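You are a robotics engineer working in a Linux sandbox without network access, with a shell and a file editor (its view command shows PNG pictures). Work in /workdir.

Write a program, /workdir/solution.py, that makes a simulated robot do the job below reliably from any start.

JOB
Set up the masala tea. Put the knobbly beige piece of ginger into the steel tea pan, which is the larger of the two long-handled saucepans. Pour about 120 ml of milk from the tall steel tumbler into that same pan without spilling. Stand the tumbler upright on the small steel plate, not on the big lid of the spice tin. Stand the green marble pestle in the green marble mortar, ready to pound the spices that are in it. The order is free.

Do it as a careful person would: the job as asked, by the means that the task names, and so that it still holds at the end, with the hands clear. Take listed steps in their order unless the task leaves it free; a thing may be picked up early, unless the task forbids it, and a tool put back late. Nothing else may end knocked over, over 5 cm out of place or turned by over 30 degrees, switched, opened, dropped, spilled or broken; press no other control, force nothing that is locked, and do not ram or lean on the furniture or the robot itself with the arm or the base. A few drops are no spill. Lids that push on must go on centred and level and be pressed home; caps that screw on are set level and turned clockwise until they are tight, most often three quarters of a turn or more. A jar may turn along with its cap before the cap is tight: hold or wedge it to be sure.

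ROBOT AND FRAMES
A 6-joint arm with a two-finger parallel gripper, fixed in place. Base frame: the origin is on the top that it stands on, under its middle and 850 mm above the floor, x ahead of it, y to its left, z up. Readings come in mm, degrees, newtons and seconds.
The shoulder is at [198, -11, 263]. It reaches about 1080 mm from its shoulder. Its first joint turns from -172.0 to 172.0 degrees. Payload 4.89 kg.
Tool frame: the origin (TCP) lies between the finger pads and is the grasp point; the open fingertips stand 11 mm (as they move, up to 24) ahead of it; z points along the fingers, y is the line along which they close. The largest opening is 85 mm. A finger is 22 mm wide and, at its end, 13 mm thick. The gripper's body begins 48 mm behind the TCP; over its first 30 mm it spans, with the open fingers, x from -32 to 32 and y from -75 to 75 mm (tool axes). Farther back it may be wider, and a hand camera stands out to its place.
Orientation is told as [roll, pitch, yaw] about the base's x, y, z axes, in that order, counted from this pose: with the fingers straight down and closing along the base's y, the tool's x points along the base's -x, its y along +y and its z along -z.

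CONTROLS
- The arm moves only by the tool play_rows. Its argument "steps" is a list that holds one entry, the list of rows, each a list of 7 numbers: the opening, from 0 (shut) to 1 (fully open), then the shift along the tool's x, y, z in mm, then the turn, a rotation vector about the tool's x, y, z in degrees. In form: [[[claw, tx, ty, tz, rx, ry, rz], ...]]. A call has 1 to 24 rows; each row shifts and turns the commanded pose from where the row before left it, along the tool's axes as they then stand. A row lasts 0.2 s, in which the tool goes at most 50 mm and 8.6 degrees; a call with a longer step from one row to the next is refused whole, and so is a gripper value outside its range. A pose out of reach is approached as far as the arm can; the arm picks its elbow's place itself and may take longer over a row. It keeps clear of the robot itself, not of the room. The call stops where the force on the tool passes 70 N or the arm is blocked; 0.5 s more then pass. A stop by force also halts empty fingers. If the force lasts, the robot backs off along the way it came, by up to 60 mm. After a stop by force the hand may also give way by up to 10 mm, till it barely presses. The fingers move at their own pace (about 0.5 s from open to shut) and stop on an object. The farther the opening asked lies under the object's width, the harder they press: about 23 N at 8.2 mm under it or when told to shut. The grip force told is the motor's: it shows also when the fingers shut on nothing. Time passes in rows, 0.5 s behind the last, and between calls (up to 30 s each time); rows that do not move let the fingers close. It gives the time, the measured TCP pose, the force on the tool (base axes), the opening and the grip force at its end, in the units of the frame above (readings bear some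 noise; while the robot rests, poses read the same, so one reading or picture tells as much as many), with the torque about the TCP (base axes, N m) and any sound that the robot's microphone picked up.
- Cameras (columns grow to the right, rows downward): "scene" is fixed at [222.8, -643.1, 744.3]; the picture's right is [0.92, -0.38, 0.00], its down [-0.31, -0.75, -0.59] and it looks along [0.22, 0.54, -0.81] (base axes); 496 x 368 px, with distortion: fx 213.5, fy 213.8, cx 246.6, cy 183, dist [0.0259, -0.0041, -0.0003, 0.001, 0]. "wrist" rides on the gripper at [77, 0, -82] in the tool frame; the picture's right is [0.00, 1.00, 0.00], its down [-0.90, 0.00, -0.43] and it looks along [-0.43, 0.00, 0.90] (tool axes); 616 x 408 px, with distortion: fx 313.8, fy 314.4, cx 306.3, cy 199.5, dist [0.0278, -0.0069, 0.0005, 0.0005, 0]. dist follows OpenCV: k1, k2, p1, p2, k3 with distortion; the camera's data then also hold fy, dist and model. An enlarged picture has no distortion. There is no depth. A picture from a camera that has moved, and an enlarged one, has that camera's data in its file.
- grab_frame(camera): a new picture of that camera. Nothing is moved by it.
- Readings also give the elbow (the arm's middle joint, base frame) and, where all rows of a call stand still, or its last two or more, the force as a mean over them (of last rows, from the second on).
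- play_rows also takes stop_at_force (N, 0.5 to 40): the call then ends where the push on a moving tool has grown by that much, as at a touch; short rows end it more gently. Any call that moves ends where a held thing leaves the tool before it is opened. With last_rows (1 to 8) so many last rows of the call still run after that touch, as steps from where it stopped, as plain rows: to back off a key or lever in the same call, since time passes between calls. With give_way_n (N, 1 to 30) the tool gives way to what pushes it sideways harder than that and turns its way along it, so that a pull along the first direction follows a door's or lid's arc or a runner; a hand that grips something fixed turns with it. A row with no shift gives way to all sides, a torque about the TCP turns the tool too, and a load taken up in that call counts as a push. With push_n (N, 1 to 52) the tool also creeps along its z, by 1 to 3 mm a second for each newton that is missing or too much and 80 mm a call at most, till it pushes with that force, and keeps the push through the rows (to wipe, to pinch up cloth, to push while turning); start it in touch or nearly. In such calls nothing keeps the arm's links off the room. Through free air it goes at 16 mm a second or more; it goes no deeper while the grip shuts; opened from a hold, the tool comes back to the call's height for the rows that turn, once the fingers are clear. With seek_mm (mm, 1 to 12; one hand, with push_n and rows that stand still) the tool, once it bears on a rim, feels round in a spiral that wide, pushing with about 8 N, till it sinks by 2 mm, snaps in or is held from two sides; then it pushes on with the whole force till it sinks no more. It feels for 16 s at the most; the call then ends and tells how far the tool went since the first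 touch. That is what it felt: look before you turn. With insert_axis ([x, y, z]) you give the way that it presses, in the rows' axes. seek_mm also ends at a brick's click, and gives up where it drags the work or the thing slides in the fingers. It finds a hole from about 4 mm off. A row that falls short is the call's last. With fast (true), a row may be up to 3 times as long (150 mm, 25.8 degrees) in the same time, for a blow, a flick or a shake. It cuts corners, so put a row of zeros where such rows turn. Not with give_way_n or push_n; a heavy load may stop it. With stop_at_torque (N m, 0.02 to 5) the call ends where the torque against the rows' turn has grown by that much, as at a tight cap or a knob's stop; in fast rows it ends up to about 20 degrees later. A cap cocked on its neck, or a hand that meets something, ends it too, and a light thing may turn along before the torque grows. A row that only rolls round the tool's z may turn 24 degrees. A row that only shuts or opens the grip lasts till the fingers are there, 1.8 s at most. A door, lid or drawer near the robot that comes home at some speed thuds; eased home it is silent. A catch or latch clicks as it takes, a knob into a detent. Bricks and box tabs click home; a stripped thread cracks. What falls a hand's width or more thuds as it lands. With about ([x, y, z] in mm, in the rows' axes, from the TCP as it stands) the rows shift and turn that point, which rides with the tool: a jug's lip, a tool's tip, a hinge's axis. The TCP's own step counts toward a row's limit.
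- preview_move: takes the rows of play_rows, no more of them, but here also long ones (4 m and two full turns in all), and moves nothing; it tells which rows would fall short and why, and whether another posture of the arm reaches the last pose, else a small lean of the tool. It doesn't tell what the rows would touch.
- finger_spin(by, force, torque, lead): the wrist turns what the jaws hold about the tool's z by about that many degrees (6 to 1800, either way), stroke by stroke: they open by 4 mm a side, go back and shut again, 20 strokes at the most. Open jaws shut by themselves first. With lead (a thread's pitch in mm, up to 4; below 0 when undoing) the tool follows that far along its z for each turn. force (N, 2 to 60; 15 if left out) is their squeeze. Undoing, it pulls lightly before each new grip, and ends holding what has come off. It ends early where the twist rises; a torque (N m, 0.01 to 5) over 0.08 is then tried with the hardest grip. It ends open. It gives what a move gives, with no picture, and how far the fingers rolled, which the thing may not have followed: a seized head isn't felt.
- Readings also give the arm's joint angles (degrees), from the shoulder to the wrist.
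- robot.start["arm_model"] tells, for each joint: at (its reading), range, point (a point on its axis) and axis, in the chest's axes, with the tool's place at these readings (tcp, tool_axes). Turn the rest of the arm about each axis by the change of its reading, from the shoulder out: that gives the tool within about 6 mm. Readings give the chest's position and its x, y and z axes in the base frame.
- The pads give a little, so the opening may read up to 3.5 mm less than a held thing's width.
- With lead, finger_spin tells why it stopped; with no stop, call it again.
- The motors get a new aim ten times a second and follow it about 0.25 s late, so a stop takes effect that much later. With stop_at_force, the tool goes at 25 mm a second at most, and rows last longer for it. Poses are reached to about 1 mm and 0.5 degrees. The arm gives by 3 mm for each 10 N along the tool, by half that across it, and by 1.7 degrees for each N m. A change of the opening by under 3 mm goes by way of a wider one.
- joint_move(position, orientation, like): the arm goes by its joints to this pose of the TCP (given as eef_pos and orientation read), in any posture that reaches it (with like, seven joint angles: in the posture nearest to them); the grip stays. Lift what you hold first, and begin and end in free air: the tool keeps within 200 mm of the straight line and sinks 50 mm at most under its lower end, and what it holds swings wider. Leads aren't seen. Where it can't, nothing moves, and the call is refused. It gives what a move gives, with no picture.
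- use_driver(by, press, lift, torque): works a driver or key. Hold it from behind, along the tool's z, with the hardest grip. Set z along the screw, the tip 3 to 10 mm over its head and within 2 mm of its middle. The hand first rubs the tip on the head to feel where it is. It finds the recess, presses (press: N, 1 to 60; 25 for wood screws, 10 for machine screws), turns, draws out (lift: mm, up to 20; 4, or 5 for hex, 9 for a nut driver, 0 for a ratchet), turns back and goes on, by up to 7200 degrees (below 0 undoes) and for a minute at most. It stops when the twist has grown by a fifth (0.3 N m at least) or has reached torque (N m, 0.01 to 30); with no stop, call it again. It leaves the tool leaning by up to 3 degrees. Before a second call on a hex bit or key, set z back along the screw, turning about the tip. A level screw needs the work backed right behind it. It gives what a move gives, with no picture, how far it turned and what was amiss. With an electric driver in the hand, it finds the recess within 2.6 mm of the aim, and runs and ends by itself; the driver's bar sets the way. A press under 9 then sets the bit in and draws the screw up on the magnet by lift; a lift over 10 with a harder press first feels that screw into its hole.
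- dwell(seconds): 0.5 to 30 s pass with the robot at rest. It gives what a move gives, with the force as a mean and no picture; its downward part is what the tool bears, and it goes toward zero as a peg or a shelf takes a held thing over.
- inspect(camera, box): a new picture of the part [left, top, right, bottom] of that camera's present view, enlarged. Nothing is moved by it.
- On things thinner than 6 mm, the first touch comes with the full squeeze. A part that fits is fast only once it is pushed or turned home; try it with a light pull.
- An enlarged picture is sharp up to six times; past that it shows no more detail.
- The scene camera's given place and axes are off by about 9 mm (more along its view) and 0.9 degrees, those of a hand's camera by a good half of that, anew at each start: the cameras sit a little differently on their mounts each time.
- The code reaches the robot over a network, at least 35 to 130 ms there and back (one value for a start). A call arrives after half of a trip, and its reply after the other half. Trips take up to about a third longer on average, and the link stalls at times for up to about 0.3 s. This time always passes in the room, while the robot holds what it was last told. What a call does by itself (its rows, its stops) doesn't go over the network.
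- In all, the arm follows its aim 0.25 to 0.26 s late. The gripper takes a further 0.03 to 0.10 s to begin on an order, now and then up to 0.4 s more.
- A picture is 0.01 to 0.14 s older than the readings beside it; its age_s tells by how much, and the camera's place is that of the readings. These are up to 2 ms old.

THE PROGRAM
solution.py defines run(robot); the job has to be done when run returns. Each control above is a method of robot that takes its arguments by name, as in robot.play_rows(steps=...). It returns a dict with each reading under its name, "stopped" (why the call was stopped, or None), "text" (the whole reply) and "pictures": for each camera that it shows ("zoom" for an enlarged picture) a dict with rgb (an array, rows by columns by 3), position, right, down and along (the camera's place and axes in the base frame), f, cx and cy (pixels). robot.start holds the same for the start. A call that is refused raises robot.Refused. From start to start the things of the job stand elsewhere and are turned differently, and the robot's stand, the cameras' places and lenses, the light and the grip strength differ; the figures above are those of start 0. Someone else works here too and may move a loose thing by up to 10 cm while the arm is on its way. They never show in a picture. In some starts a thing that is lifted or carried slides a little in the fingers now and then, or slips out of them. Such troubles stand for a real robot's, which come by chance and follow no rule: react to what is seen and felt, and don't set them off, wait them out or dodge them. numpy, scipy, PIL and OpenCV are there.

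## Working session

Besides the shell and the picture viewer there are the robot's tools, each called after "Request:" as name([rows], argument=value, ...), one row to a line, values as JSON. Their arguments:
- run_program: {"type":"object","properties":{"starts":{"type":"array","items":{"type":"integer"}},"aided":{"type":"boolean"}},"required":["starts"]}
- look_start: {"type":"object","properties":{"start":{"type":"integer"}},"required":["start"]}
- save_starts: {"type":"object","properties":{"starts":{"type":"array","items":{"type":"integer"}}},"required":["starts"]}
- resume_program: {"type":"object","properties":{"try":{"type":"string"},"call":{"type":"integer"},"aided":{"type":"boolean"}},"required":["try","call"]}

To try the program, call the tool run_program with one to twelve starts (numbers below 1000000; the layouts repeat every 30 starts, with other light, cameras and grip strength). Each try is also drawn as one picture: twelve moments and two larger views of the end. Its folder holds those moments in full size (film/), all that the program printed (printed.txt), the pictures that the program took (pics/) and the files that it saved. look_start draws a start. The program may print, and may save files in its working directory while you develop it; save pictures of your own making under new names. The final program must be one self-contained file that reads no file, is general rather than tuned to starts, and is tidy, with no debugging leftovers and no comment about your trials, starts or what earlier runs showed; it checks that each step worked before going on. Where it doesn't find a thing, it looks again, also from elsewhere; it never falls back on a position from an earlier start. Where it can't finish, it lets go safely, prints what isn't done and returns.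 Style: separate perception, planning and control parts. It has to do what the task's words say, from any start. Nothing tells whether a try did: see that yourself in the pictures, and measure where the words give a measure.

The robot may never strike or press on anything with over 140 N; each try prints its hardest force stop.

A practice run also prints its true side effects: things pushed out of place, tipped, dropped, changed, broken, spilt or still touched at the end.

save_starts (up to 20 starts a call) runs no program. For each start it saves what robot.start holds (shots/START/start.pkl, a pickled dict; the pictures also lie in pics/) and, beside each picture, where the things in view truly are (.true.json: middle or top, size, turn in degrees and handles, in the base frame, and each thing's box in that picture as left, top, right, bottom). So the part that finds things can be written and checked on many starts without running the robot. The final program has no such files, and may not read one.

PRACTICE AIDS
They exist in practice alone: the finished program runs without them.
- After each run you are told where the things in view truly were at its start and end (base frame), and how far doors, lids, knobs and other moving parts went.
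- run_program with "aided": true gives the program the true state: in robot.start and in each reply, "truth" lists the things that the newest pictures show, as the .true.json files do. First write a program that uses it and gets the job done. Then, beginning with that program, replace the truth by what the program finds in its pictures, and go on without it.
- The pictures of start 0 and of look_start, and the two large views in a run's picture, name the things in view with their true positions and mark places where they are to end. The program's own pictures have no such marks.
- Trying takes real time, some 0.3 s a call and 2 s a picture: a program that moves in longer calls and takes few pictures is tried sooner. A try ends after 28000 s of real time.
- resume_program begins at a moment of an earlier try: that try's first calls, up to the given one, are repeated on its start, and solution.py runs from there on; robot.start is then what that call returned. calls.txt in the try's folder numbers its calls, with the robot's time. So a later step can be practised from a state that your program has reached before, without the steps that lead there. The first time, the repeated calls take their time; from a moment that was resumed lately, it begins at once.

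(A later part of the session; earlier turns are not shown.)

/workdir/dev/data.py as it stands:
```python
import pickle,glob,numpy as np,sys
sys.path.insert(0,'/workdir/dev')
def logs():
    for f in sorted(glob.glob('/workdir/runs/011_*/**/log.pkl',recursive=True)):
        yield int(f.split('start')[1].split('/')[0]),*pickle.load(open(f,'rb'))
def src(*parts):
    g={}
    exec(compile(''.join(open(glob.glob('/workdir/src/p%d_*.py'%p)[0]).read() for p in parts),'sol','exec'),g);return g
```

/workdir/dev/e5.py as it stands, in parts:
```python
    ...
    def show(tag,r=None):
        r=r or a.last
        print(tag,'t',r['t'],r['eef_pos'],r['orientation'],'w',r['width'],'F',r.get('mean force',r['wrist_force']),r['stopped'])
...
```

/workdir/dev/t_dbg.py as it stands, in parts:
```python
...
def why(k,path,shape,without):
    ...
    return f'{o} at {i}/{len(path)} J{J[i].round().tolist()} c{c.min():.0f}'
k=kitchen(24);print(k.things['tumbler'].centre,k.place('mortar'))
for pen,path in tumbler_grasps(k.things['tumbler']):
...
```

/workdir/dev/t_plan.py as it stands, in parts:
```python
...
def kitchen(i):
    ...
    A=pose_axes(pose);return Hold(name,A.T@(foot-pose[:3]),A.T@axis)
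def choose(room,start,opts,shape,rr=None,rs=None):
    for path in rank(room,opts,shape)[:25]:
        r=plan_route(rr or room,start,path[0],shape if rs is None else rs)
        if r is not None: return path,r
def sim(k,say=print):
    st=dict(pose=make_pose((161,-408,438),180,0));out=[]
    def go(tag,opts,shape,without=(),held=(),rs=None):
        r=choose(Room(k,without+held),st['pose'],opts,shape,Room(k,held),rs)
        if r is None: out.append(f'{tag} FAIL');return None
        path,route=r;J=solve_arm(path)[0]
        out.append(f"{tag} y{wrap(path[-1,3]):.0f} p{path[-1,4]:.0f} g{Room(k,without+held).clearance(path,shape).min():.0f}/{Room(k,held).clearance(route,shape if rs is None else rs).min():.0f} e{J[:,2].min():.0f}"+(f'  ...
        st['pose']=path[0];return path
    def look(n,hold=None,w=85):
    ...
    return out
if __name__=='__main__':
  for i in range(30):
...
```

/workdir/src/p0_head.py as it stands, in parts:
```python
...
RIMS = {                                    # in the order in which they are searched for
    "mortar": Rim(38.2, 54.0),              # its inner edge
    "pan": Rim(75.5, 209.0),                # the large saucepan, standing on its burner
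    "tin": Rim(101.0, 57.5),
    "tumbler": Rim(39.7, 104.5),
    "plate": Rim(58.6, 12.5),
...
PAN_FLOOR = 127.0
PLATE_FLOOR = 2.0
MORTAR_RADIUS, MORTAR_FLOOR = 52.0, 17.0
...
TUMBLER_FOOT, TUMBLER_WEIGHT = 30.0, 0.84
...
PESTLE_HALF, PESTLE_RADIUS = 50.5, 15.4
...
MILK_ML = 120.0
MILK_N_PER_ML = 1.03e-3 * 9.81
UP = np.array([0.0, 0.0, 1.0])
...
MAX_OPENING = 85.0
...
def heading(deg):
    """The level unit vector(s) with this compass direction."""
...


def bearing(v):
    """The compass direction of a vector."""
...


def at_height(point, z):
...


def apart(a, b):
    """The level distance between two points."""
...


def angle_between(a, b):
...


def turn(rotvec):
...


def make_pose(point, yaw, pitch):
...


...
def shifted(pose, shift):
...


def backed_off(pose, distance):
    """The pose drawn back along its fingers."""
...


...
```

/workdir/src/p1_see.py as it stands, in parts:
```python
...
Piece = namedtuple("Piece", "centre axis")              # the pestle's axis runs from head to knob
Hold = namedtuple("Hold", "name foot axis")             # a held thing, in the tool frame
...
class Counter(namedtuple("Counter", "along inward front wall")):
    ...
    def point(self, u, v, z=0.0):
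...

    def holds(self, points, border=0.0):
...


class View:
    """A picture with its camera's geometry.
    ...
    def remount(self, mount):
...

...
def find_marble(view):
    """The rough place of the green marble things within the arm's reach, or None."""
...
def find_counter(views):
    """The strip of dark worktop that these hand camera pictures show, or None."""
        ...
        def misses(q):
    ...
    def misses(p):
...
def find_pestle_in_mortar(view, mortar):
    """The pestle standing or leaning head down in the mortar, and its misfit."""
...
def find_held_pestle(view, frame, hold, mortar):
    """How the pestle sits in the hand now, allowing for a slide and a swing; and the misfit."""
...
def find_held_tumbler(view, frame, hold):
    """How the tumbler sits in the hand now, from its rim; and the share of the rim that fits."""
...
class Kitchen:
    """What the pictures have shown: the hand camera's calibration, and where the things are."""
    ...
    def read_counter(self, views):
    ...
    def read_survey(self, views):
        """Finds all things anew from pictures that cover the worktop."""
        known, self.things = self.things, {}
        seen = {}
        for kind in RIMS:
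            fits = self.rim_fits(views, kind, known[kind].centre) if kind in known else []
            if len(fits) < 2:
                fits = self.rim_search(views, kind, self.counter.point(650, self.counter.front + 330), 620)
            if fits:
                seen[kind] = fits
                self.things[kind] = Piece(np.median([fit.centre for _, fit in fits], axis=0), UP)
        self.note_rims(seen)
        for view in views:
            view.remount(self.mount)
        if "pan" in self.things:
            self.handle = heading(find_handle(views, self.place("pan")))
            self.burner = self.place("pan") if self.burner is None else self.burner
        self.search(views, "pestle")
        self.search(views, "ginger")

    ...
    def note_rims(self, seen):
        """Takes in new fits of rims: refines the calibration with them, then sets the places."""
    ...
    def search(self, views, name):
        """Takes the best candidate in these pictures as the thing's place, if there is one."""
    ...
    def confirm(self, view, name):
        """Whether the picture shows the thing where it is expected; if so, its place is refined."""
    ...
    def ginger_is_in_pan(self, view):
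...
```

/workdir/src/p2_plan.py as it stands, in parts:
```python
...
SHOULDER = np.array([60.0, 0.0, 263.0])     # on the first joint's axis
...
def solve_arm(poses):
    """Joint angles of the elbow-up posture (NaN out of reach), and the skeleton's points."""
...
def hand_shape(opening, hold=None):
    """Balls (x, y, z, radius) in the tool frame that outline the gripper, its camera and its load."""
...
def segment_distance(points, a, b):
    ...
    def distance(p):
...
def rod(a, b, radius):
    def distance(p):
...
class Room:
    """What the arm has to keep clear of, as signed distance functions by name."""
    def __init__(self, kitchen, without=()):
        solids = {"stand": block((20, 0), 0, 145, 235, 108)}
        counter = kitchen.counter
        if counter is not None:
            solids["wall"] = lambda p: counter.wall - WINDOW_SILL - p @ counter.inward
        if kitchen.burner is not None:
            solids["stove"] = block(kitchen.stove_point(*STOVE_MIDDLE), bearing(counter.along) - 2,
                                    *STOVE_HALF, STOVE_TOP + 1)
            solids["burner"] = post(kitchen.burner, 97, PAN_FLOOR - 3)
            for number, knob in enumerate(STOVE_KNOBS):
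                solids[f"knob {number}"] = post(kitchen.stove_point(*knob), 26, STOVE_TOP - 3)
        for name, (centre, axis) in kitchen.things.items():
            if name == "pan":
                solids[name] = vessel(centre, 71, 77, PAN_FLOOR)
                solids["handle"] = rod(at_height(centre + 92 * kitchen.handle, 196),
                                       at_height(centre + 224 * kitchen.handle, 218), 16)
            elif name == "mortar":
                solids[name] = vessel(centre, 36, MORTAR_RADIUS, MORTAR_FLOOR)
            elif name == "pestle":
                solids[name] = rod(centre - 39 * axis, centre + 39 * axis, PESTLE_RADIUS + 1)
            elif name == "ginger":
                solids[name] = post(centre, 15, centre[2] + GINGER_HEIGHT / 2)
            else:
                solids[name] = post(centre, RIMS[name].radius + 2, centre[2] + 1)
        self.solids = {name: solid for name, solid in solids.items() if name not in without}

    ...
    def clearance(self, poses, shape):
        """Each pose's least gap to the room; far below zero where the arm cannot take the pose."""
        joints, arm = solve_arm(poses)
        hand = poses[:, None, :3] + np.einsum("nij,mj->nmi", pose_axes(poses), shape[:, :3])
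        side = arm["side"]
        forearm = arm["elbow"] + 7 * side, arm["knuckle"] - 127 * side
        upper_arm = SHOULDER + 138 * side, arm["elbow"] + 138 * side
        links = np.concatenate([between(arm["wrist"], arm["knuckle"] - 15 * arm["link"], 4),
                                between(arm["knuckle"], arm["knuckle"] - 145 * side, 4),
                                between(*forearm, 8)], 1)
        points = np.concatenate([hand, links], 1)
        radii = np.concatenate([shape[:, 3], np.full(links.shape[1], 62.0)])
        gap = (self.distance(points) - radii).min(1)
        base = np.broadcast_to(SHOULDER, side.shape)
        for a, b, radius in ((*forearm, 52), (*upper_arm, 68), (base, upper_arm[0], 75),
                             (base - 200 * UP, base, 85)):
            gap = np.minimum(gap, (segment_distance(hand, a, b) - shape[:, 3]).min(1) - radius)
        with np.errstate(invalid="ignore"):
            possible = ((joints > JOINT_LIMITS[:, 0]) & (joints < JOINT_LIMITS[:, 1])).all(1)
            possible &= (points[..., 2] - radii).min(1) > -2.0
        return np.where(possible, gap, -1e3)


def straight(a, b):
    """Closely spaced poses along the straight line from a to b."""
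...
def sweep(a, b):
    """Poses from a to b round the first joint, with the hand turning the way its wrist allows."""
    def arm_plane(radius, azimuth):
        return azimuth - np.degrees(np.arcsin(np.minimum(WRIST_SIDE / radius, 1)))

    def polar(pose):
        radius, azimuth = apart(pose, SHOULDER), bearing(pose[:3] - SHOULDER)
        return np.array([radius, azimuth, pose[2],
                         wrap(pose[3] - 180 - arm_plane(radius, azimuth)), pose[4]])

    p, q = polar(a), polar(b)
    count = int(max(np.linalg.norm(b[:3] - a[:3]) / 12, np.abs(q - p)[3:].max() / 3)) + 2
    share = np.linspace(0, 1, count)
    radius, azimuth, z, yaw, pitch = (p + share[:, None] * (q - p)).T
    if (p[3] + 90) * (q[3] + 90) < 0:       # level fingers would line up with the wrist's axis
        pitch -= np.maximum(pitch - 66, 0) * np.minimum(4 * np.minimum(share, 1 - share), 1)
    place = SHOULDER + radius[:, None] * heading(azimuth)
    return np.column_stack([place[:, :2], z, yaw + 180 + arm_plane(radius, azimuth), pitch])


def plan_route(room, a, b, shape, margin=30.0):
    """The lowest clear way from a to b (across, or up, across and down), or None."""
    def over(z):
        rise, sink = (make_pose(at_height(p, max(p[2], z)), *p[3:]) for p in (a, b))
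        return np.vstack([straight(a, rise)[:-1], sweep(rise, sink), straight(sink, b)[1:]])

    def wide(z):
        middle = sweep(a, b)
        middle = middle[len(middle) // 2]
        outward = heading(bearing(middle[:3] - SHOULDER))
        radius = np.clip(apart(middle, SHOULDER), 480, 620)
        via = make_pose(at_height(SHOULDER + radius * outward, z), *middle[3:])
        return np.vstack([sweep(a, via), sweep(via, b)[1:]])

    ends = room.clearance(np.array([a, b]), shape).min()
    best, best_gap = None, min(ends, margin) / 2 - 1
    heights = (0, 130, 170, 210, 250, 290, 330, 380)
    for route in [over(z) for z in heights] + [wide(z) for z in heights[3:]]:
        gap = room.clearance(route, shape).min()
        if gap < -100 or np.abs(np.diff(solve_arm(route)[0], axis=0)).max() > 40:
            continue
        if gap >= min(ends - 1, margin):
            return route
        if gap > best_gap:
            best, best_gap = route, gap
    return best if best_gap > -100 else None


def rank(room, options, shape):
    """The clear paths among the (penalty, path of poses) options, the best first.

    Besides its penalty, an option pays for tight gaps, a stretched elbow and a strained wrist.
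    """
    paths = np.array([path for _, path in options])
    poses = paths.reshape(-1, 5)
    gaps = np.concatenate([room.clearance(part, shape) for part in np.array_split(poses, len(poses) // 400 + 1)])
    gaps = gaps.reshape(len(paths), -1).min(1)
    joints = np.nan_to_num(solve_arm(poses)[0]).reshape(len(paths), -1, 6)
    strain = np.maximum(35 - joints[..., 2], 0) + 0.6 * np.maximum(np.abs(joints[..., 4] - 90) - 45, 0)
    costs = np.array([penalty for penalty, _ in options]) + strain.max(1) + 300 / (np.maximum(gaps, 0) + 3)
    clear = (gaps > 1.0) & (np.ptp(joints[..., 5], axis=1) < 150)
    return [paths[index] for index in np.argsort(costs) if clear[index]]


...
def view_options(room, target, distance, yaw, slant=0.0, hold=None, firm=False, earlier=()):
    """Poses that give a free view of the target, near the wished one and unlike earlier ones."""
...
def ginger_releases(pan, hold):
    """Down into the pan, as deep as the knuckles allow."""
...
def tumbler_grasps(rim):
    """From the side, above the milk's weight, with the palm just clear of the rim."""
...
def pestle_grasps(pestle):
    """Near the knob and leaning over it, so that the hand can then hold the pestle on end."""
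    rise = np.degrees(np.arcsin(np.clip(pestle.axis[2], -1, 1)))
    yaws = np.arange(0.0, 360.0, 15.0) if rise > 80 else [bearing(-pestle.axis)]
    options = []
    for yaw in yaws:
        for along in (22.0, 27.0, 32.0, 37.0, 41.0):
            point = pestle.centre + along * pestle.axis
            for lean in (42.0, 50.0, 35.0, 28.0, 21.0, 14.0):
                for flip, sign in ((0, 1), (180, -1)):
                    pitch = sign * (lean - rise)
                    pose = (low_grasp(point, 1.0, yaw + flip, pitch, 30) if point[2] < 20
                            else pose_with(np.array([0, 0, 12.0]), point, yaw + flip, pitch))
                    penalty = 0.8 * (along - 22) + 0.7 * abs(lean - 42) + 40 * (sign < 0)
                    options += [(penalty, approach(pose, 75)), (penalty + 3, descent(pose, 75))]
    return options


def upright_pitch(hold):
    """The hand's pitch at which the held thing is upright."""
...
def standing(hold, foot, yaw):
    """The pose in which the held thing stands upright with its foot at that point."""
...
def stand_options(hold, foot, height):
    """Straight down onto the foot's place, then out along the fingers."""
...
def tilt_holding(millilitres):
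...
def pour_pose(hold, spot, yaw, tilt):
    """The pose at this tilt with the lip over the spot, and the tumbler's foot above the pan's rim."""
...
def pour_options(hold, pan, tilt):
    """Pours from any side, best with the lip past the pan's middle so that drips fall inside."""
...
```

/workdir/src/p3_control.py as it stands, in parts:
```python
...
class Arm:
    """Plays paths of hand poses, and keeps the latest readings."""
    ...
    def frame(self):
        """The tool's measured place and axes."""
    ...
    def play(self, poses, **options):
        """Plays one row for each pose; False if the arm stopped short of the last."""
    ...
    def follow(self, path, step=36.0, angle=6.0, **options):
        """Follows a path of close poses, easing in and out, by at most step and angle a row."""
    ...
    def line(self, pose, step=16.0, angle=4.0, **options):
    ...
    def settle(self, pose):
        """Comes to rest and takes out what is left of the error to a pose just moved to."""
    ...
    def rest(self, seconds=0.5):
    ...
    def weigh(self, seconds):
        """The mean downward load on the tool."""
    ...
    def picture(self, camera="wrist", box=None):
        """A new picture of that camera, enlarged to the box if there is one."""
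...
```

```bash
cd /workdir; python3 - <<'E'
p='src/p2_plan.py';s=open(p).read()
a=s.index("    share = np.linspace(0, 1, count)");b=s.index("def rank(")
s=s[:a]+'''    share = np.linspace(0, 1, count)
    radius, azimuth, z, yaw, pitch = (p + share[:, None] * (q - p)).T
    place = SHOULDER + radius[:, None] * heading(azimuth)
    poses = np.column_stack([place[:, :2], z, yaw + 180 + arm_plane(radius, azimuth), pitch])
    if (np.abs(solve_arm(poses)[0][:, 4] - 90) > 68).any():     # dip the fingers under the wrist's axis
        poses[:, 4] -= np.maximum(pitch - 66, 0) * np.minimum(5 * np.minimum(share, 1 - share), 1)
    return poses


def plain_routes(a, b):
    """Ways from a to b, the lowest first: across; up, across and down; or round through open space."""
    heights = [z for z in (130, 170, 210, 250, 290, 330, 380) if z > min(a[2], b[2])]
    for z in [0] + heights:
        rise, sink = (make_pose(at_height(p, max(p[2], z)), *p[3:]) for p in (a, b))
        yield np.vstack([straight(a, rise)[:-1], sweep(rise, sink), straight(sink, b)[1:]])
    across = sweep(a, b)
    for middle in across[[len(across) // 2, -1, 0]]:
        radius = np.clip(apart(middle, SHOULDER), 480, 620)
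        for z in (250, 330, 400):
            via = make_pose(at_height(SHOULDER + radius * heading(bearing(middle[:3] - SHOULDER)), z), *middle[3:])
            yield np.vstack([sweep(a, via), sweep(via, b)[1:]])


def sidestep_routes(a, b):
    """Ways that begin or end with a level step, to get out from under something or in under it."""
    for direction in heading(np.arange(0.0, 360.0, 60.0)):
        out, into = shifted(a, 90 * direction), shifted(b, 90 * direction)
        for route in plain_routes(out, b):
            yield np.vstack([straight(a, out)[:-1], route])
        for route in plain_routes(a, into):
            yield np.vstack([route, straight(into, b)[1:]])


def plan_route(room, a, b, shape, routes=plain_routes, margin=30.0):
    """The first way from a to b that keeps the margin, else the clearest if it will do, else None."""
    wanted = min(room.clearance(np.array([a, b]), shape).min() - 1, margin)
    best, best_gap = None, max(min(wanted, wanted / 2), -50)
    for route in routes(a, b):
        if not (np.abs(np.diff(solve_arm(route)[0], axis=0)) < 40).all():
            continue
        gap = room.clearance(route, shape).min()
        if gap >= max(wanted, -50):
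            return route
        if gap > best_gap:
            best, best_gap = route, gap
    return best


def first_reachable(room, start, paths, shape):
    """The first of the paths whose beginning can be reached, and the route there; or None."""
    for routes, count in ((plain_routes, 20), (sidestep_routes, 4)):
        for path in paths[:count]:
            route = plan_route(room, start, path[0], shape, routes)
            if route is not None:
                return path, route
    return None


'''+s[b:]
s=s.replace("rod(at_height(centre + 92 * kitchen.handle, 196),\n                                       at_height(centre + 224 * kitchen.handle, 218), 16)","rod(at_height(centre + 90 * kitchen.handle, 198),\n                                       at_height(centre + 219 * kitchen.handle, 218), 15)")
s=s.replace("for lean in (42.0, 50.0, 35.0, 28.0, 21.0, 14.0):","for lean in (42.0, 50.0, 35.0, 58.0, 28.0, 21.0, 14.0, 7.0, 0.0):")
open(p,'w').write(s)
p='dev/t_plan.py';s=open(p).read()
a=s.index("def choose");b=s.index("def sim(k")
s=s[:a]+'''def choose(room,start,opts,shape,rr=None,rs=None):
    return first_reachable(rr or room,start,rank(room,opts,shape),shape if rs is None else rs)
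'''+s[b:]
s=s[:s.index("if __name__")]+'''def jolt(k,rng):
    n=rng.choice(['ginger','tumbler','plate','mortar','pestle']);R={'ginger':15,'tumbler':42,'plate':60,'mortar':54,'pestle':52}[n]
    for _ in range(100):
        c=k.place(n)+rng.uniform(40,100)*heading(rng.uniform(0,360))
        if Room(k,(n,)).distance(at_height(c,8))>R+8 and k.counter.holds(c,R*.6):
            k.things[n]=Piece(c,turn([0,0,rng.uniform(-30,30)])@k.things[n].axis);return n
if __name__=='__main__':
  rng=np.random.default_rng(int(sys.argv[1]))
  for i in range(30):
    t=time.time();k=kitchen(i);n=jolt(k,rng) if int(sys.argv[1]) else '';o=' | '.join(sim(k))
    if 'FAIL' in o or (not n and i in(0,24,28)): print(i,n,o,round(time.time()-t),k.things[n] if n else '')
'''
open(p,'w').write(s)
E
(python3 dev/t_plan.py 0; python3 dev/t_plan.py 2) > /tmp/a.txt & (python3 dev/t_plan.py 1; python3 dev/t_plan.py 3) > /tmp/b.txt; wait; cat /tmp/a.txt /tmp/b.txt
```

```text
0  gin y-157 p0 g62/60 e38 | rel y0 p25 g15/48 e37 z188 | tum y18 p80 g31/46 e119 | pour y-6 p6 g14/31 e24 a9 | plate y72 p80 g39/34 e110 | pes y156 p35 g54/49 e39 s25 | mor y144 p-55 g23/39 e134 4 
24  gin y127 p-24 g41/45 e33 | rel y-30 p15 g11/37 e31 z179 | tum FAIL | pes y135 p28 g61/41 e42 s25 | mor y-120 p-62 g24/49 e48 23 
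28  gin y112 p0 g36/57 e70 | rel y0 p25 g15/38 e37 z188 | tum y42 p80 g53/41 e89 | pour y-6 p6 g14/31 e24 a9 | plate y72 p80 g39/34 e106 | pes y-121 p7 g21/28 e95 s22 | mor FAIL 7 Traceback (most recent call last):
  File "/workdir/dev/t_plan.py", line 62, in <module>
    if 'FAIL' in o or (not n and i in(0,24,28)): print(i,n,o,round(time.time()-t),k.things[n] if n else '')
                                                                                  ~~~~~~~~^^^
KeyError: np.str_('pestle')
Traceback (most recent call last):
  File "/workdir/dev/t_plan.py", line 62, in <module>
    if 'FAIL' in o or (not n and i in(0,24,28)): print(i,n,o,round(time.time()-t),k.things[n] if n else '')
                                                                                  ~~~~~~~~^^^
KeyError: np.str_('pestle')
Traceback (most recent call last):
  File "/workdir/dev/t_plan.py", line 62, in <module>
    if 'FAIL' in o or (not n and i in(0,24,28)): print(i,n,o,round(time.time()-t),k.things[n] if n else '')
                                                                                  ~~~~~~~~^^^
KeyError: np.str_('pestle')
```

```bash
cd /workdir; sed -i "s/,k.things\[n\] if n else ''//" dev/t_plan.py; python3 - <<'E'
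s=open('/workdir/dev/t_dbg.py').read();s=s[:s.index('k=kitchen(24)')]+'''
k=kitchen(24);sh=hand_shape(85)
a=rank(Room(k),view_options(Room(k,('tumbler',)),k.place('tumbler'),250,-30),sh)[0][0];print(a,solve_arm(a[None])[0])
P=rank(Room(k,('tumbler',)),tumbler_grasps(k.things['tumbler']),sh);print(len(P),[p[0] for p in P[:3]],solve_arm(P[0])[0])
for r in plain_routes(a,P[0][0]): print(why(k,r,sh,()),np.nanmax(np.abs(np.diff(solve_arm(r)[0],axis=0)),axis=0))
''';open('/workdir/dev/t_dbg.py','w').write(s)
E
python3 dev/t_dbg.py
```

```text
[ 267. -190.  247.  -90.   26.] [[ -59.  -39.  154.  137.  103. -152.]]
69 [array([ 344., -293.,   87.,  138.,   80.]), array([ 351., -285.,   87.,  144.,   80.]), array([ 357., -276.,   87.,  150.,   80.])] [[-56.  54.  82.  57. 104.  -3.]
 [-57.  52.  88.  60. 105.  -3.]
 [-58.  51.  93.  63. 105.  -3.]
 [-58.  49.  97.  67. 106.  -3.]
 [-59.  48. 102.  70. 107.  -3.]]
[] at 25/49 J[-38.0, 16.0, 126.0, 108.0, 135.0, -46.0] c-1 [2. 3. 2. 4. 3. 5.]
[] at 25/56 J[-38.0, 13.0, 125.0, 104.0, 135.0, -46.0] c-1 [2. 3. 2. 4. 3. 5.]
[] at 25/62 J[-38.0, 11.0, 124.0, 100.0, 135.0, -46.0] c-1 [2. 3. 2. 4. 3. 5.]
[] at 25/69 J[-38.0, 9.0, 122.0, 97.0, 135.0, -46.0] c-1 [2. 2. 2. 4. 3. 5.]
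[] at 25/76 J[-38.0, 6.0, 121.0, 93.0, 135.0, -46.0] c-1 [2. 2. 2. 4. 3. 5.]
[] at 32/89 J[-38.0, 3.0, 118.0, 86.0, 135.0, -46.0] c-1 [2. 2. 2. 4. 3. 5.]
[] at 38/102 J[-38.0, 0.0, 114.0, 80.0, 135.0, -46.0] c-1 [2. 2. 2. 3. 3. 5.]
[] at 47/119 J[-38.0, -2.0, 108.0, 72.0, 135.0, -46.0] c-1 [2. 2. 2. 3. 3. 5.]
[] at 27/48 J[-40.0, 22.0, 102.0, 90.0, 135.0, -47.0] c-2 [2. 3. 3. 4. 2. 4.]
[] at 27/49 J[-40.0, 17.0, 96.0, 80.0, 135.0, -47.0] c-2 [2. 3. 3. 4. 2. 4.]
[] at 27/54 J[-40.0, 14.0, 90.0, 71.0, 135.0, -48.0] c-2 [2. 3. 4. 5. 2. 4.]
[] at 24/63 J[-38.0, 10.0, 117.0, 95.0, 135.0, -49.0] c-2 [2. 3. 3. 4. 2. 4.]
[] at 24/70 J[-38.0, 6.0, 114.0, 89.0, 135.0, -49.0] c-2 [2. 2. 3. 4. 2. 4.]
[] at 24/75 J[-38.0, 4.0, 111.0, 83.0, 135.0, -49.0] c-2 [2. 2. 3. 4. 2. 4.]
[] at 39/60 J[-40.0, 26.0, 111.0, 102.0, 135.0, -46.0] c-1 [1. 3. 2. 4. 2. 5.]
[] at 40/61 J[-40.0, 22.0, 109.0, 97.0, 135.0, -46.0] c-1 [1. 3. 2. 4. 2. 5.]
[] at 43/64 J[-40.0, 19.0, 107.0, 92.0, 135.0, -46.0] c-1 [1. 2. 2. 3. 2. 5.]
```

```bash
cd /workdir; python3 - <<'E'
p='src/p2_plan.py';s=open(p).read()
s=s.replace('''            gap = np.minimum(gap, (segment_distance(hand, a, b) - shape[:, 3]).min(1) - radius)
''','''            to_arm = (segment_distance(hand, a, b) - shape[:, 3]).min(1) - radius
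            gap = np.minimum(gap, 20 + 2 * to_arm)          # the arm's own shape needs less margin
''')
s=s.replace('''                for flip, sign in ((0, 1), (180, -1)):
''','''                for flip, sign in ((0, 1), (180, -1))[lean < 20:]:
''')
open(p,'w').write(s)
E
(python3 dev/t_plan.py 0; python3 dev/t_plan.py 2; python3 dev/t_plan.py 4) > /tmp/a.txt & (python3 dev/t_plan.py 1; python3 dev/t_plan.py 3) > /tmp/b.txt; wait; cat /tmp/a.txt /tmp/b.txt
```

```text
0  gin y-157 p0 g66/60 e38 | rel y0 p25 g15/48 e37 z188 | tum y18 p80 g31/46 e119 | pour y-6 p6 g14/31 e24 a9 | plate y72 p80 g39/34 e110 | pes y156 p35 g59/49 e39 s25 | mor y144 p-55 g23/49 e134 5
24  gin y127 p-24 g41/45 e33 | rel y-30 p15 g11/37 e31 z179 | tum y138 p80 g49/44 e82 | pour y-6 p6 g14/31 e24 a9 | plate y72 p80 g39/33 e110 | pes y135 p28 g75/49 e42 s25 | mor y-120 p-62 g24/49 e48 5
28  gin y112 p0 g36/60 e70 | rel y0 p25 g15/38 e37 z188 | tum y36 p80 g62/42 e95 | pour y-6 p6 g14/31 e24 a9 | plate y72 p80 g39/34 e106 | pes y-121 p42 g16/19 e94 s35 | mor y0 p-48 g32/49 e52 11
14 pestle gin y-45 p0 g80/60 e41 | rel y0 p25 g15/38 e37 z188 | tum y90 p80 g65/49 e78 | pour y-6 p6 g14/31 e24 a9 | plate y72 p80 g39/33 e121 | pes FAIL 5
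3 pestle gin y7 p12 g23/41 e42 | rel y0 p25 g17/31 e36 z190 | tum y78 p80 g93/31 e88 | pour y-6 p6 g14/31 e24 a9 | plate y90 p80 g39/33 e112 | pes FAIL 4
10 pestle gin y-152 p0 g31/56 e66 | rel y30 p15 g9/35 e32 z177 | tum y132 p80 g133/31 e91 | pour y42 p6 g14/31 e29 a9 | plate y150 p80 g39/34 e115 | pes FAIL 5
25 ginger gin FAIL | tum y102 p80 g67/36 e78 | pour y-6 p6 g14/31 e24 a9 | plate y66 p80 g33/33 e109 | pes y133 p42 g16/21 e46 s25 | mor y0 p-48 g22/49 e46 3
```

```bash
cd /workdir; cat > src/p4_job.py <<'E'

# ======================================================================================
# The job
# ======================================================================================

Grip = namedtuple("Grip", "opening least most release")     # widths: to enter, when held, to let go
GRIPS = {
    "ginger": Grip(46.0, 11.0, 31.0, 36.0),
    "tumbler": Grip(MAX_OPENING, 62.0, 80.0, MAX_OPENING),
    "pestle": Grip(39.0, 22.0, 35.0, 44.0),
}
POUR_LAG = 3.5              # degrees of tilt that a brisk pour needs beyond the brim-full one
ATTEMPTS = 4


class Trouble(Exception):
    """A step cannot go on as planned."""


class Cook:
    """Does the steps of the job, and checks each of them."""

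    def __init__(self, robot):
        self.robot, self.arm, self.kitchen = robot, Arm(robot), Kitchen()
        self.hold = self.taken_from = self.milk = None
        self.poured = 0.0

    # ---------------------------------------------------------------- moving

    def room(self, *without):
        return Room(self.kitchen, without)

    def go(self, paths):
        """Travels to the beginning of the first of these paths that can be reached, and gives it."""
        shape = hand_shape(max(self.arm.width, self.arm.opening), self.hold)
        plan = first_reachable(self.room(), self.arm.pose, paths, shape)
        if plan is None:
            raise Trouble("there is no clear way")
        if not self.arm.follow(plan[1], step=40.0 if self.hold is None else 26.0):
            raise Trouble("the arm was stopped on its way")
        self.check_grip()
        return plan[0]

    def move(self, pose, step=16.0, **options):
        if not self.arm.line(pose, step, **options):
            raise Trouble("the hand was stopped")
        self.check_grip()

    def touch_down(self, lowest):
        """Lowers the held thing till it touches, and gives the height of its foot; None if it never does."""
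        pose = self.arm.pose
        drops = np.arange(1.2, self.foot()[2] - lowest + 1.2, 1.2)
        touched = not self.arm.play([shifted(pose, -drop * UP) for drop in drops], stop_at_force=2.5)
        self.check_grip()
        return self.foot()[2] if touched else None

    def foot(self):
        place, axes = self.arm.frame
        return place + axes @ self.hold.foot

    # ---------------------------------------------------------------- looking

    def snap(self):
        self.arm.rest()
        return self.kitchen.view(self.arm.picture(), self.arm.frame[1])

    def look(self, target, distance, yaw=None, slant=0.0, subject=None, earlier=()):
        """A picture of the target, from the wished side or else from the nearest one that will do."""
        options = view_options(self.room(subject), target, distance, self.arm.pose[3] if yaw is None else yaw,
                               slant, self.hold, yaw is not None, [view.eye for view in earlier])
        self.go(rank(self.room(), options, hand_shape(self.arm.width, self.hold)))
        return self.snap()

    def find_worktop(self):
        """Looks down toward the marble things, or all round, till the worktop's edges are seen."""
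        marble = find_marble(View(self.arm.picture("scene")))
        directions = [] if marble is None else [bearing(marble - SHOULDER)]
        views = []
        for direction in directions + [-40.0, -10.0, -70.0, 20.0]:
            target = at_height(SHOULDER, 0) + 480 * heading(direction)
            views += [self.look(target, 600, direction + side) for side in (180, 90)]
            self.kitchen.read_counter(views)
            if self.kitchen.counter is not None:
                return views
        raise Trouble("the worktop is not seen")

    def survey(self, aside=0.0):
        """Looks over the worktop from several sides, and finds all things anew."""
        kitchen = self.kitchen
        self.open_hand()
        views = self.find_worktop() if kitchen.counter is None else []
        counter = kitchen.counter
        along, inward = bearing(counter.along), bearing(counter.inward)
        for u, v, distance, yaw, slant in ((510, 350, 560, along + 180, 0), (560, 90, 560, inward, 0),
                                           (900, 300, 560, along + 180, -18), (860, 220, 560, along + 40, 15)):
            views.append(self.look(counter.point(u + aside, counter.front + v), distance, yaw + aside, slant))
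        kitchen.read_survey(views)

    def locate(self, name):
        """Sees the thing from near by, following it up if it is not where it was."""
        kitchen, views = self.kitchen, []
        if name not in kitchen.things:
            raise Trouble(f"the {name} is not seen")
        near = 240.0 if self.hold is None else 290.0
        for distance in (near, near + 130, near, near + 130, near):
            views.append(self.look(kitchen.place(name), distance, subject=name, earlier=views))
            if kitchen.confirm(views[-1], name):
                return
            kitchen.search(views[-2:], name)
        raise Trouble(f"the {name} is not seen")

    def arrive(self, name, plan):
        """Goes to the beginning of a planned path, and gives the path once the thing is seen at its end."""
        for _ in range(4):
            planned = self.kitchen.place(name)
            path = self.go(plan())
            view = self.snap()
            if self.kitchen.confirm(view, name):
                return shifted(path, self.kitchen.place(name) - planned)
            self.kitchen.search([view], name)
            self.locate(name)
        raise Trouble(f"the {name} is not where it was")

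    # ---------------------------------------------------------------- holding

    def check_grip(self):
        if self.hold is not None and not GRIPS[self.hold.name].least < self.arm.width < GRIPS[self.hold.name].most:
            name, self.hold = self.hold.name, None
            raise Trouble(f"the {name} is not in the hand")

    def check_hold(self, view=None):
        """Measures how the tumbler or the pestle sits in the fingers now."""
        view = view or self.snap()
        self.check_grip()
        if self.hold.name == "tumbler":
            hold, support = find_held_tumbler(view, self.arm.frame, self.hold)
            seen = support > 0.5
        else:
            hold, misfit = find_held_pestle(view, self.arm.frame, self.hold, self.kitchen.place("mortar"))
            seen = misfit < 0.15
        if seen:
            self.hold = hold
        return seen

    def open_hand(self, opening=MAX_OPENING):
        if abs(self.arm.opening - opening) > 0.5:
            self.arm.grip(opening)

    def take(self, name, grasps, before_closing=None):
        """Grasps the thing and lifts it clear."""
        kitchen, grip = self.kitchen, GRIPS[name]
        self.locate(name)
        self.open_hand(grip.opening)
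        path = self.arrive(name, lambda: rank(self.room(name), grasps(kitchen.things[name]), hand_shape(grip.opening)))
        if before_closing:
            before_closing()
        self.move(path[0])
        if not self.arm.line(path[-1], 5.0, stop_at_force=5.0):
            self.arm.line(path[0])
            raise Trouble(f"the hand touched something on its way to the {name}")
        self.arm.settle(path[-1])
        centre, axis = kitchen.things.pop(name)
        place, axes = self.arm.frame
        foot = centre - {"tumbler": RIMS["tumbler"].height, "pestle": PESTLE_HALF, "ginger": 0.0}[name] * axis
        self.arm.grip(0.0)
        self.hold, self.taken_from = Hold(name, axes.T @ (foot - place), axes.T @ axis), (foot, path)
        self.check_grip()
        self.move(shifted(path[-1], 25 * UP) if name == "tumbler" else path[0], 8.0)

    def let_go(self, way_out):
        """Opens gradually and backs out along the fingers."""
        name, self.hold = self.hold.name, None
        self.arm.grip(GRIPS[name].release, rows=5)
        self.move(way_out, 10.0)

    def stand_tumbler(self, foot):
        """Stands the held tumbler with its foot at that point, unless it touches at another height."""
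        path = self.go(rank(self.room(), stand_options(self.hold, foot, 45), hand_shape(MAX_OPENING)))
        self.check_hold()
        self.move(standing(self.hold, foot + 16 * UP, path[0, 3]), 8.0, stop_at_force=3.0)
        height = self.touch_down(foot[2] - 8)
        if height is None or height > foot[2] + 5:
            self.move(path[0])
            return False
        self.let_go(backed_off(self.arm.pose, 100))
        self.kitchen.things["tumbler"] = Piece(foot + RIMS["tumbler"].height * UP, UP)
        return True

    def put_back(self):
        """Puts the held thing down where it was taken from."""
        foot, path = self.taken_from
        if self.hold.name == "tumbler":
            if not self.stand_tumbler(foot):
                raise Trouble("the tumbler's place is not free")
        else:
            self.go([path])
            self.arm.line(path[-1], 4.0, stop_at_force=3.0)
            self.let_go(path[0])

    def recover(self):
        """After a trouble: sets down what is still held, and lifts the hand out of the way."""
        try:
            self.arm.rest()
            self.check_grip()
            if self.hold is not None:
                self.put_back()
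        except (Trouble, self.robot.Refused):
            if self.hold is not None:
                self.set_down_here()
        pose = self.arm.pose
        ways = [(0.0, [backed_off(pose, 70)]), (0.0, [shifted(pose, 70 * UP)])]
        for path in rank(self.room(), ways, hand_shape(self.arm.width))[:1]:
            self.arm.line(path[0], stop_at_force=10.0)

    def set_down_here(self):
        """The last resort: lowers the held thing onto what is under it, and opens."""
        if self.kitchen.counter.holds(self.foot(), 30):
            self.arm.line(shifted(self.arm.pose, -(self.foot()[2] + 3) * UP), 3.0, stop_at_force=3.0)
            name, self.hold = self.hold.name, None
            self.arm.grip(GRIPS[name].release, rows=5)

    # ---------------------------------------------------------------- the ginger

    def ginger_in_pan(self):
        views = []
        self.locate("pan")
        for _ in range(2):
            views.append(self.look(at_height(self.kitchen.place("pan"), PAN_FLOOR), 300, subject="pan", earlier=views))
            if self.kitchen.ginger_is_in_pan(views[-1]):
                return True
        return False

    def add_ginger(self):
        kitchen = self.kitchen
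        if "ginger" not in kitchen.things and self.ginger_in_pan():
            return
        self.locate("pan")
        self.take("ginger", ginger_grasps)
        path = self.arrive("pan", lambda: rank(self.room(), ginger_releases(kitchen.place("pan"), self.hold),
                                               hand_shape(GRIPS["ginger"].release, self.hold)))
        self.move(path[0])
        self.arm.line(path[-1], 5.0, stop_at_force=4.0)
        self.check_grip()
        self.let_go(path[0])
        self.open_hand()
        if not self.ginger_in_pan():
            raise Trouble("the ginger is not seen in the pan")

    # ---------------------------------------------------------------- the milk and the tumbler

    def take_tumbler(self):
        """Takes the tumbler, and weighs the milk in it."""
        tare = []
        self.take("tumbler", tumbler_grasps, lambda: tare.append(self.arm.weigh(30)))
        self.milk = (self.arm.weigh(30) - tare[0] - TUMBLER_WEIGHT) / MILK_N_PER_ML
        if not self.check_hold():
            raise Trouble("the tumbler is not seen in the hand")

    def tilt(self, spot, yaw, first, last):
        poses = [pour_pose(self.hold, spot, yaw, tilt) for tilt in np.linspace(first, last, 12)]
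        self.move(poses[0])
        if not self.arm.follow(poses, 16.0, 4.0):
            raise Trouble("the hand was stopped")

    def pour_once(self, millilitres, lag):
        """Pours about that much in one brisk tilt. Gives the tilt, and the weighed amount."""
        kitchen, arm = self.kitchen, self.arm
        brim, full_tilt = tilt_holding(self.milk), tilt_holding(self.milk - millilitres) + lag
        for _ in range(4):
            path = self.go(rank(self.room(), pour_options(self.hold, kitchen.place("pan"), full_tilt + 3),
                                hand_shape(arm.width, self.hold)))
            yaw = path[0, 3]
            offset = path[1, :3] - pour_pose(self.hold, kitchen.place("pan"), yaw, 0)[:3]
            before = arm.weigh(30)
            self.check_hold()
            self.tilt(kitchen.place("pan") + offset, yaw, 0, brim - 12)
            view = self.snap()
            if self.check_hold(view) and kitchen.confirm(view, "pan"):
                break
            self.tilt(kitchen.place("pan") + offset, yaw, brim - 12, 0)
            self.locate("pan")
        else:
            raise Trouble("the pan is not seen under the tumbler")
        spot = kitchen.place("pan") + offset
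        self.move(pour_pose(self.hold, spot, yaw, brim - 8))
        tilts = np.concatenate([np.linspace(brim - 8, full_tilt, 15)[1:], np.full(5, full_tilt),
                                full_tilt - 7.0 * np.arange(1, 6)])
        self.poured += millilitres
        if not arm.play([pour_pose(self.hold, spot, yaw, tilt) for tilt in tilts]):
            raise Trouble("the hand was stopped while pouring")
        self.tilt(spot, yaw, tilts[-1], 0)
        self.move(path[0])
        amount = (before - arm.weigh(30)) / MILK_N_PER_ML
        self.poured += amount - millilitres
        self.milk -= amount
        return full_tilt, amount

    def pour_milk(self):
        if self.poured > MILK_ML - 10:
            return
        self.locate("pan")
        self.take_tumbler()
        lag = POUR_LAG
        for _ in range(4):
            tilt, amount = self.pour_once(min(MILK_ML - self.poured, self.milk), lag)
            if self.poured > MILK_ML - 10:
                return
            lag = tilt - tilt_holding(self.milk) - 0.7 if amount > 5 else lag + 2.5
        raise Trouble("too little milk came out")

    def tumbler_on_plate(self):
        kitchen = self.kitchen
        self.locate("tumbler")
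        if "plate" not in kitchen.things or apart(kitchen.place("tumbler"), kitchen.place("plate")) > 40:
            return False
        view = self.look(kitchen.place("tumbler"), 380, subject="tumbler")
        return kitchen.confirm(view, "plate") and apart(kitchen.place("tumbler"), kitchen.place("plate")) < 14

    def park_tumbler(self):
        if self.hold is None:
            if self.tumbler_on_plate():
                return
            self.locate("plate")
            self.take("tumbler", tumbler_grasps)
        for _ in range(3):
            self.locate("plate")
            if self.stand_tumbler(at_height(self.kitchen.place("plate"), PLATE_FLOOR)):
                break
        else:
            raise Trouble("the tumbler does not come down on the plate")
        if not self.tumbler_on_plate():
            raise Trouble("the tumbler is not seen on the plate")

    # ---------------------------------------------------------------- the pestle

    def pestle_lean(self):
        """The pestle's lean from upright as it stands head down in the mortar; None if it is not there."""
        kitchen = self.kitchen
        self.locate("mortar")
        pestle, misfit = find_pestle_in_mortar(self.look(kitchen.place("mortar"), 260, slant=15.0, subject="mortar"),
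                                               kitchen.place("mortar"))
        if misfit > 0.25:
            return None
        kitchen.things["pestle"] = pestle
        return angle_between(pestle.axis, UP)

    def bed_pestle(self):
        """Brings the held pestle down to the mortar's floor, edging the spices aside. False if it misses."""
        floor = at_height(self.kitchen.place("mortar"), MORTAR_FLOOR)
        path = self.go(rank(self.room(), stand_options(self.hold, floor, 75), hand_shape(GRIPS["pestle"].release)))
        self.check_hold()
        yaw = path[0, 3]
        self.move(standing(self.hold, floor + 45 * UP, yaw))
        for side in (90, -90, 0, 180):
            if not self.arm.line(standing(self.hold, floor + 13 * heading(yaw + side) + 13 * UP, yaw), 3.0,
                                 stop_at_force=3.0):
                break
            for offset in (13, 9, 5, 2, 0):
                beside = floor + offset * heading(yaw + side)
                self.arm.line(standing(self.hold, at_height(beside, self.foot()[2] + 0.3), yaw), 2.0, stop_at_force=8.0)
                height = self.touch_down(MORTAR_FLOOR - 6)
                if height is None:
                    break
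            if height is None:
                break
            if height < MORTAR_FLOOR + 1.8 or side == 180:
                return True
            self.move(shifted(self.arm.pose, 10 * UP), 4.0)
        self.move(shifted(self.arm.pose, (path[0, 2] - self.arm.pose[2]) * UP))
        return False

    def stand_pestle(self):
        kitchen = self.kitchen
        if "mortar" not in kitchen.things:
            raise Trouble("the mortar is not seen")
        if "pestle" in kitchen.things and apart(kitchen.place("pestle"), kitchen.place("mortar")) < MORTAR_RADIUS:
            if self.pestle_lean() is not None:
                return
        self.take("pestle", pestle_grasps)
        if not self.check_hold():
            raise Trouble("the pestle is not seen in the hand")
        for _ in range(3):
            self.locate("mortar")
            if self.bed_pestle():
                break
        else:
            raise Trouble("the pestle does not come down in the mortar")
        self.let_go(backed_off(self.arm.pose, 100))
        kitchen.things["pestle"] = Piece(at_height(kitchen.place("mortar"), MORTAR_FLOOR + PESTLE_HALF), UP)
        self.open_hand()
        if self.pestle_lean() is None:
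            raise Trouble("the pestle is not seen standing in the mortar")

    # ---------------------------------------------------------------- all steps

    def attempt(self, step):
        """Does the step, beginning afresh after each trouble. Gives the last trouble if it fails."""
        for number in range(ATTEMPTS):
            try:
                if self.hold is None:
                    self.survey(aside=(0.0, 30.0, -30.0, 60.0)[number])
                step()
                return None
            except (Trouble, self.robot.Refused) as error:
                trouble = str(error)
                self.recover()
        return trouble


def run(robot):
    cook = Cook(robot)
    steps = {
        "putting the ginger into the pan": cook.add_ginger,
        "pouring the milk": cook.pour_milk,
        "standing the tumbler on the plate": cook.park_tumbler,
        "standing the pestle in the mortar": cook.stand_pestle,
    }
    for name, step in steps.items():
        trouble = cook.attempt(step)
        if trouble:
            print(f"Not done: {name}, as {trouble}.")
E
python3 - <<'E'
p='/workdir/src/p1_see.py';s=open(p).read()
s=s.replace('''        self.note_rims(seen)
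        for view in views:
            view.remount(self.mount)
''','''        self.note_rims(seen)
        for view in views:
            view.remount(self.mount)
        if self.burner is None:
            self.counter = find_counter(views) or self.counter
''')
open(p,'w').write(s)
E
cat > dev/debug.py <<'E'


# ---- development only
import pickle as _pk, time as _time
np.set_printoptions(precision=1, suppress=True, linewidth=200)
_LOG=[];_S={'calls':0}
def _fmt(r):
    if isinstance(r,Hold): return f'hold foot{r.foot} up{upright_pitch(r):.1f}'
    if isinstance(r,Piece): return f'{r.centre} az{bearing(r.axis):.0f} el{np.degrees(np.arcsin(np.clip(r.axis[2],-1,1))):.0f}'
    if isinstance(r,tuple): return ' '.join(_fmt(x) for x in r)
    if isinstance(r,float): return f'{r:.2f}'
    return str(r)
def _wrap(cls,name,show):
    f=getattr(cls,name) if isinstance(cls,type) else cls[name]
    def g(*a,**k):
        try: r=f(*a,**k)
        except Trouble as e:
            if not getattr(e,'told',0): e.told=1;print(f'[{_S["calls"]}] TROUBLE in',name,e,_S['cook'].arm.pose,_S['cook'].arm.width,str(_S.get('stop'))[:150])
            raise
        t=show(a,r) if show else None
        if t: print(f'[{_S["calls"]}]',name,t)
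        return r
    setattr(cls,name,g) if isinstance(cls,type) else cls.__setitem__(name,g)
_wrap(Cook,'survey',lambda a,r:f"dir{bearing(a[0].kitchen.counter.along):.1f} {a[0].kitchen.counter[2:]} h{bearing(a[0].kitchen.handle) if a[0].kitchen.handle is not None else 0:.0f} "+'; '.join(f'{k} {v.centre[:2]}'+(f' {bearing(v.axis):.0f}' if k=='pestle' else '') for k,v in a[0].kitchen.things.items()))
_wrap(Kitchen,'confirm',lambda a,r:f'{a[2]} {r} {_fmt(a[0].things[a[2]])} pic{len(_LOG)-1}')
for _n in('find_held_pestle','find_held_tumbler','find_pestle_in_mortar'): _wrap(globals(),_n,lambda a,r:_fmt(r)+f' pic{len(_LOG)-1}')
_wrap(Cook,'take',lambda a,r:f'{a[1]} {a[0].taken_from[1][-1]} w{a[0].arm.width} {_fmt(a[0].hold)}')
_wrap(Cook,'take_tumbler',lambda a,r:f'milk {a[0].milk:.0f}')
_wrap(Cook,'pour_once',lambda a,r:f'asked {a[1]:.0f} lag {a[2]:.1f} tilt {r[0]:.1f} got {r[1]:.0f} total {a[0].poured:.0f}')
_wrap(Cook,'touch_down',lambda a,r:f'{_fmt(r)} {a[0].foot()[:2]}')
for _n in('ginger_in_pan','tumbler_on_plate','pestle_lean','bed_pestle','stand_tumbler'): _wrap(Cook,_n,lambda a,r:_fmt(r))
for _n in('go','move','locate','arrive','check_grip','add_ginger','pour_milk','park_tumbler','stand_pestle'): _wrap(Cook,_n,None)
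_snap=Cook.snap
def _snap2(self):
    v=_snap(self);k=self.kitchen;_LOG.append(dict(pic=v.picture,frame=self.arm.frame,mount=k.mount.copy(),neutral=k.neutral,things={n:tuple(t) for n,t in k.things.items()},hold=self.hold and tuple(self.hold),call=_S['calls'],truth=self.arm.reading.get('truth')));return v
Cook.snap=_snap2
_init=Cook.__init__
def _init2(self,robot): _init(self,robot);_S['cook']=self
Cook.__init__=_init2
class _Counted:
    def __init__(s,r): s.r=r;s.start=r.start;s.Refused=r.Refused
    def __getattr__(s,n):
        def f(**k):
            _S['calls']+=1
            try: o=getattr(s.r,n)(**k)
            except s.Refused as e: print('REFUSED',n,e);raise
            if o.get('stopped'):
                _S['stop']=o['stopped']
                if 'stop_at_force' not in k: print(f'[{_S["calls"]}] STOP',o['text'][:300])
            if any(w in o['text'] for w in('thud','click','crack')): print(f'[{_S["calls"]}] SOUND',o['text'][-160:])
            return o
        return f
_run=run
def run(robot):
    t=_time.process_time()
    try: _run(_Counted(robot))
    finally:
        _pk.dump(_LOG,open('log.pkl','wb'));print('calls',_S['calls'],'pics',len(_LOG),'cpu',round(_time.process_time()-t),'t',_S['cook'].arm.reading.get('t'))
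E
cat > dev/build.sh <<'E'
cd /workdir; cat src/p0_head.py src/p1_see.py src/p2_plan.py src/p3_control.py src/p4_job.py > solution.py
[ "$1" = final ] || cat dev/debug.py >> solution.py
python3 -c "exec(open('/workdir/solution.py').read())"
E
sh dev/build.sh
```

```text
(no output)
```

Request:
run_program(starts=[60])

```text
start 60: the program ran to its end; ended at 1377 s after 627 calls; force stops 0; side effects: none; picture: runs/012_start60/film.png
truly, at the start (base frame, mm): ginger piece middle [545.0, -735.0, 7.0], turned 23.0 degrees; steel tea pan middle [772.0, -461.0, 176.0], turned 135.0 degrees; tall steel tumbler middle [355.0, -353.0, 53.0], turned -27.0 degrees; small steel plate middle [325.0, -155.0, 7.0], turned -30.0 degrees; marble pestle middle [459.0, -600.0, 15.0], turned -24.0 degrees; marble mortar middle [403.0, -486.0, 27.0], turned -44.0 degrees
truly, at the end (base frame, mm): ginger piece middle [545.0, -735.0, 7.0], turned 23.0 degrees; steel tea pan middle [772.0, -461.0, 176.0], turned 135.0 degrees; tall steel tumbler middle [325.0, -154.0, 57.0], turned 58.0 degrees; small steel plate middle [325.0, -155.0, 7.0], turned -30.0 degrees; marble pestle middle [459.0, -598.0, 15.0], turned -24.0 degrees; marble mortar middle [403.0, -486.0, 27.0], turned -44.0 degrees; clove middle [415.0, -492.0, 19.0], turned 130.0 degrees; clove middle [391.0, -503.0, 20.0], turned 30.0 degrees; cardamom pod middle [409.0, -478.0, 20.0], turned -95.0 degrees; clove middle [390.0, -489.0, 19.0], turned 88.0 degrees; clove middle [393.0, -480.0, 19.0], turned 113.0 degrees; cardamom pod middle [395.0, -472.0, 20.0], turned 158.0 degrees; rice grain middle [548.0, -393.0, 1.0], turned 171.0 degrees; left pan support middle [830.0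, -514.0, 103.0], turned -47.0 degrees; gas stove middle [922.0, -626.0, 56.0], turned -47.0 degrees
truly, parts that move: left burner knob turns from 0 (shut) to 165 (open) degrees: 0 at the start, 0 to 0 on the way, 0 at the end; right burner knob turns from 0 (shut) to 165 (open) degrees: 0 at the start, 0 to 0 on the way, 0 at the end
dir-40.5 (np.float64(-180.0), np.float64(584.0)) h135 mortar [ 404.1 -486.6]; pan [ 828.6 -515.5]; tin [481.2 158.8]; tumbler [ 322.7 -154.8]; plate [ 326.1 -156.9]; cup [ 481.6 -276.4]; pestle [ 460.4 -599.3] -24; ginger [ 547.2 -733.7]
[535] confirm pestle True [ 459.7 -598.9   15.4] az-24 el0 pic143
[539] confirm pestle True [ 458.8 -599.3   15.4] az-24 el0 pic144
[545] take pestle [ 481.7 -609.7   28.   155.6   35. ] w29.5 hold foot[54.7 -1.  54.4] up-54.9
[547] find_held_pestle hold foot[57.4 -1.  46.6] up-68.9 0.20 pic145
[547] TROUBLE in stand_pestle the pestle is not seen in the hand [ 482.7 -608.5  102.7  155.5   35.1] 29.5 stopped in row 13: the force on the tool changed by as much as was asked; the commanded pose now lies on the row's line, as far along as the tool got
[568] survey dir-40.5 (np.float64(-180.0), np.float64(584.0)) h136 mortar [ 404.  -486.8]; pan [ 828.3 -515.7]; tumbler [ 324.2 -153.7]; plate [ 325.9 -156.6]; cup [ 481.6 -276.4]; pestle [ 460.9 -598.5] -23; ginger [ 545.7 -735.1]
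[571] confirm pestle True [ 460.3 -597.5   15.4] az-24 el0 pic150
[576] confirm pestle True [ 459.4 -597.6   15.4] az-24 el0 pic151
[582] take pestle [ 482.4 -607.8   28.   156.1   35. ] w29.7 hold foot[54.7 -0.4 52.8] up-55.1
[584] find_held_pestle hold foot[55.5 -0.4 52. ] up-59.0 0.16 pic152
[584] TROUBLE in stand_pestle the pestle is not seen in the hand [ 481.7 -607.5  101.3  156.1   34.9] 29.7 stopped in row 20: the force on the tool changed by as much as was asked; the commanded pose now lies on the row's line, as far along as the tool got
[605] survey dir-40.5 (np.float64(-180.0), np.float64(584.0)) h135 mortar [ 404.2 -486.6]; pan [ 828.4 -515.5]; tin [483.4 158.2]; tumbler [ 322.5 -154.1]; plate [ 325.9 -157.5]; cup [ 481.6 -276.8]; pestle [ 459.7 -596.5] -23; ginger [ 547.6 -732.4]
[608] confirm pestle True [ 459.5 -596.2   15.4] az-24 el0 pic157
[613] confirm pestle True [ 458.5 -596.5   15.4] az-24 el0 pic158
[619] take pestle [ 481.6 -606.7   28.   156.3   35. ] w29.5 hold foot[54.9  0.7 53.8] up-54.9
[621] find_held_pestle hold foot[57.2  0.7 46.9] up-68.1 0.16 pic159
[621] TROUBLE in stand_pestle the pestle is not seen in the hand [ 481.6 -607.5  101.   156.5   35. ] 29.5 stopped in row 20: the force on the tool changed by as much as was asked; the commanded pose now lies on the row's line, as far along as the tool got
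Not done: standing the pestle in the mortar, as the pestle is not seen in the hand.
calls 627 pics 160 cpu 108 t 1376.9
```

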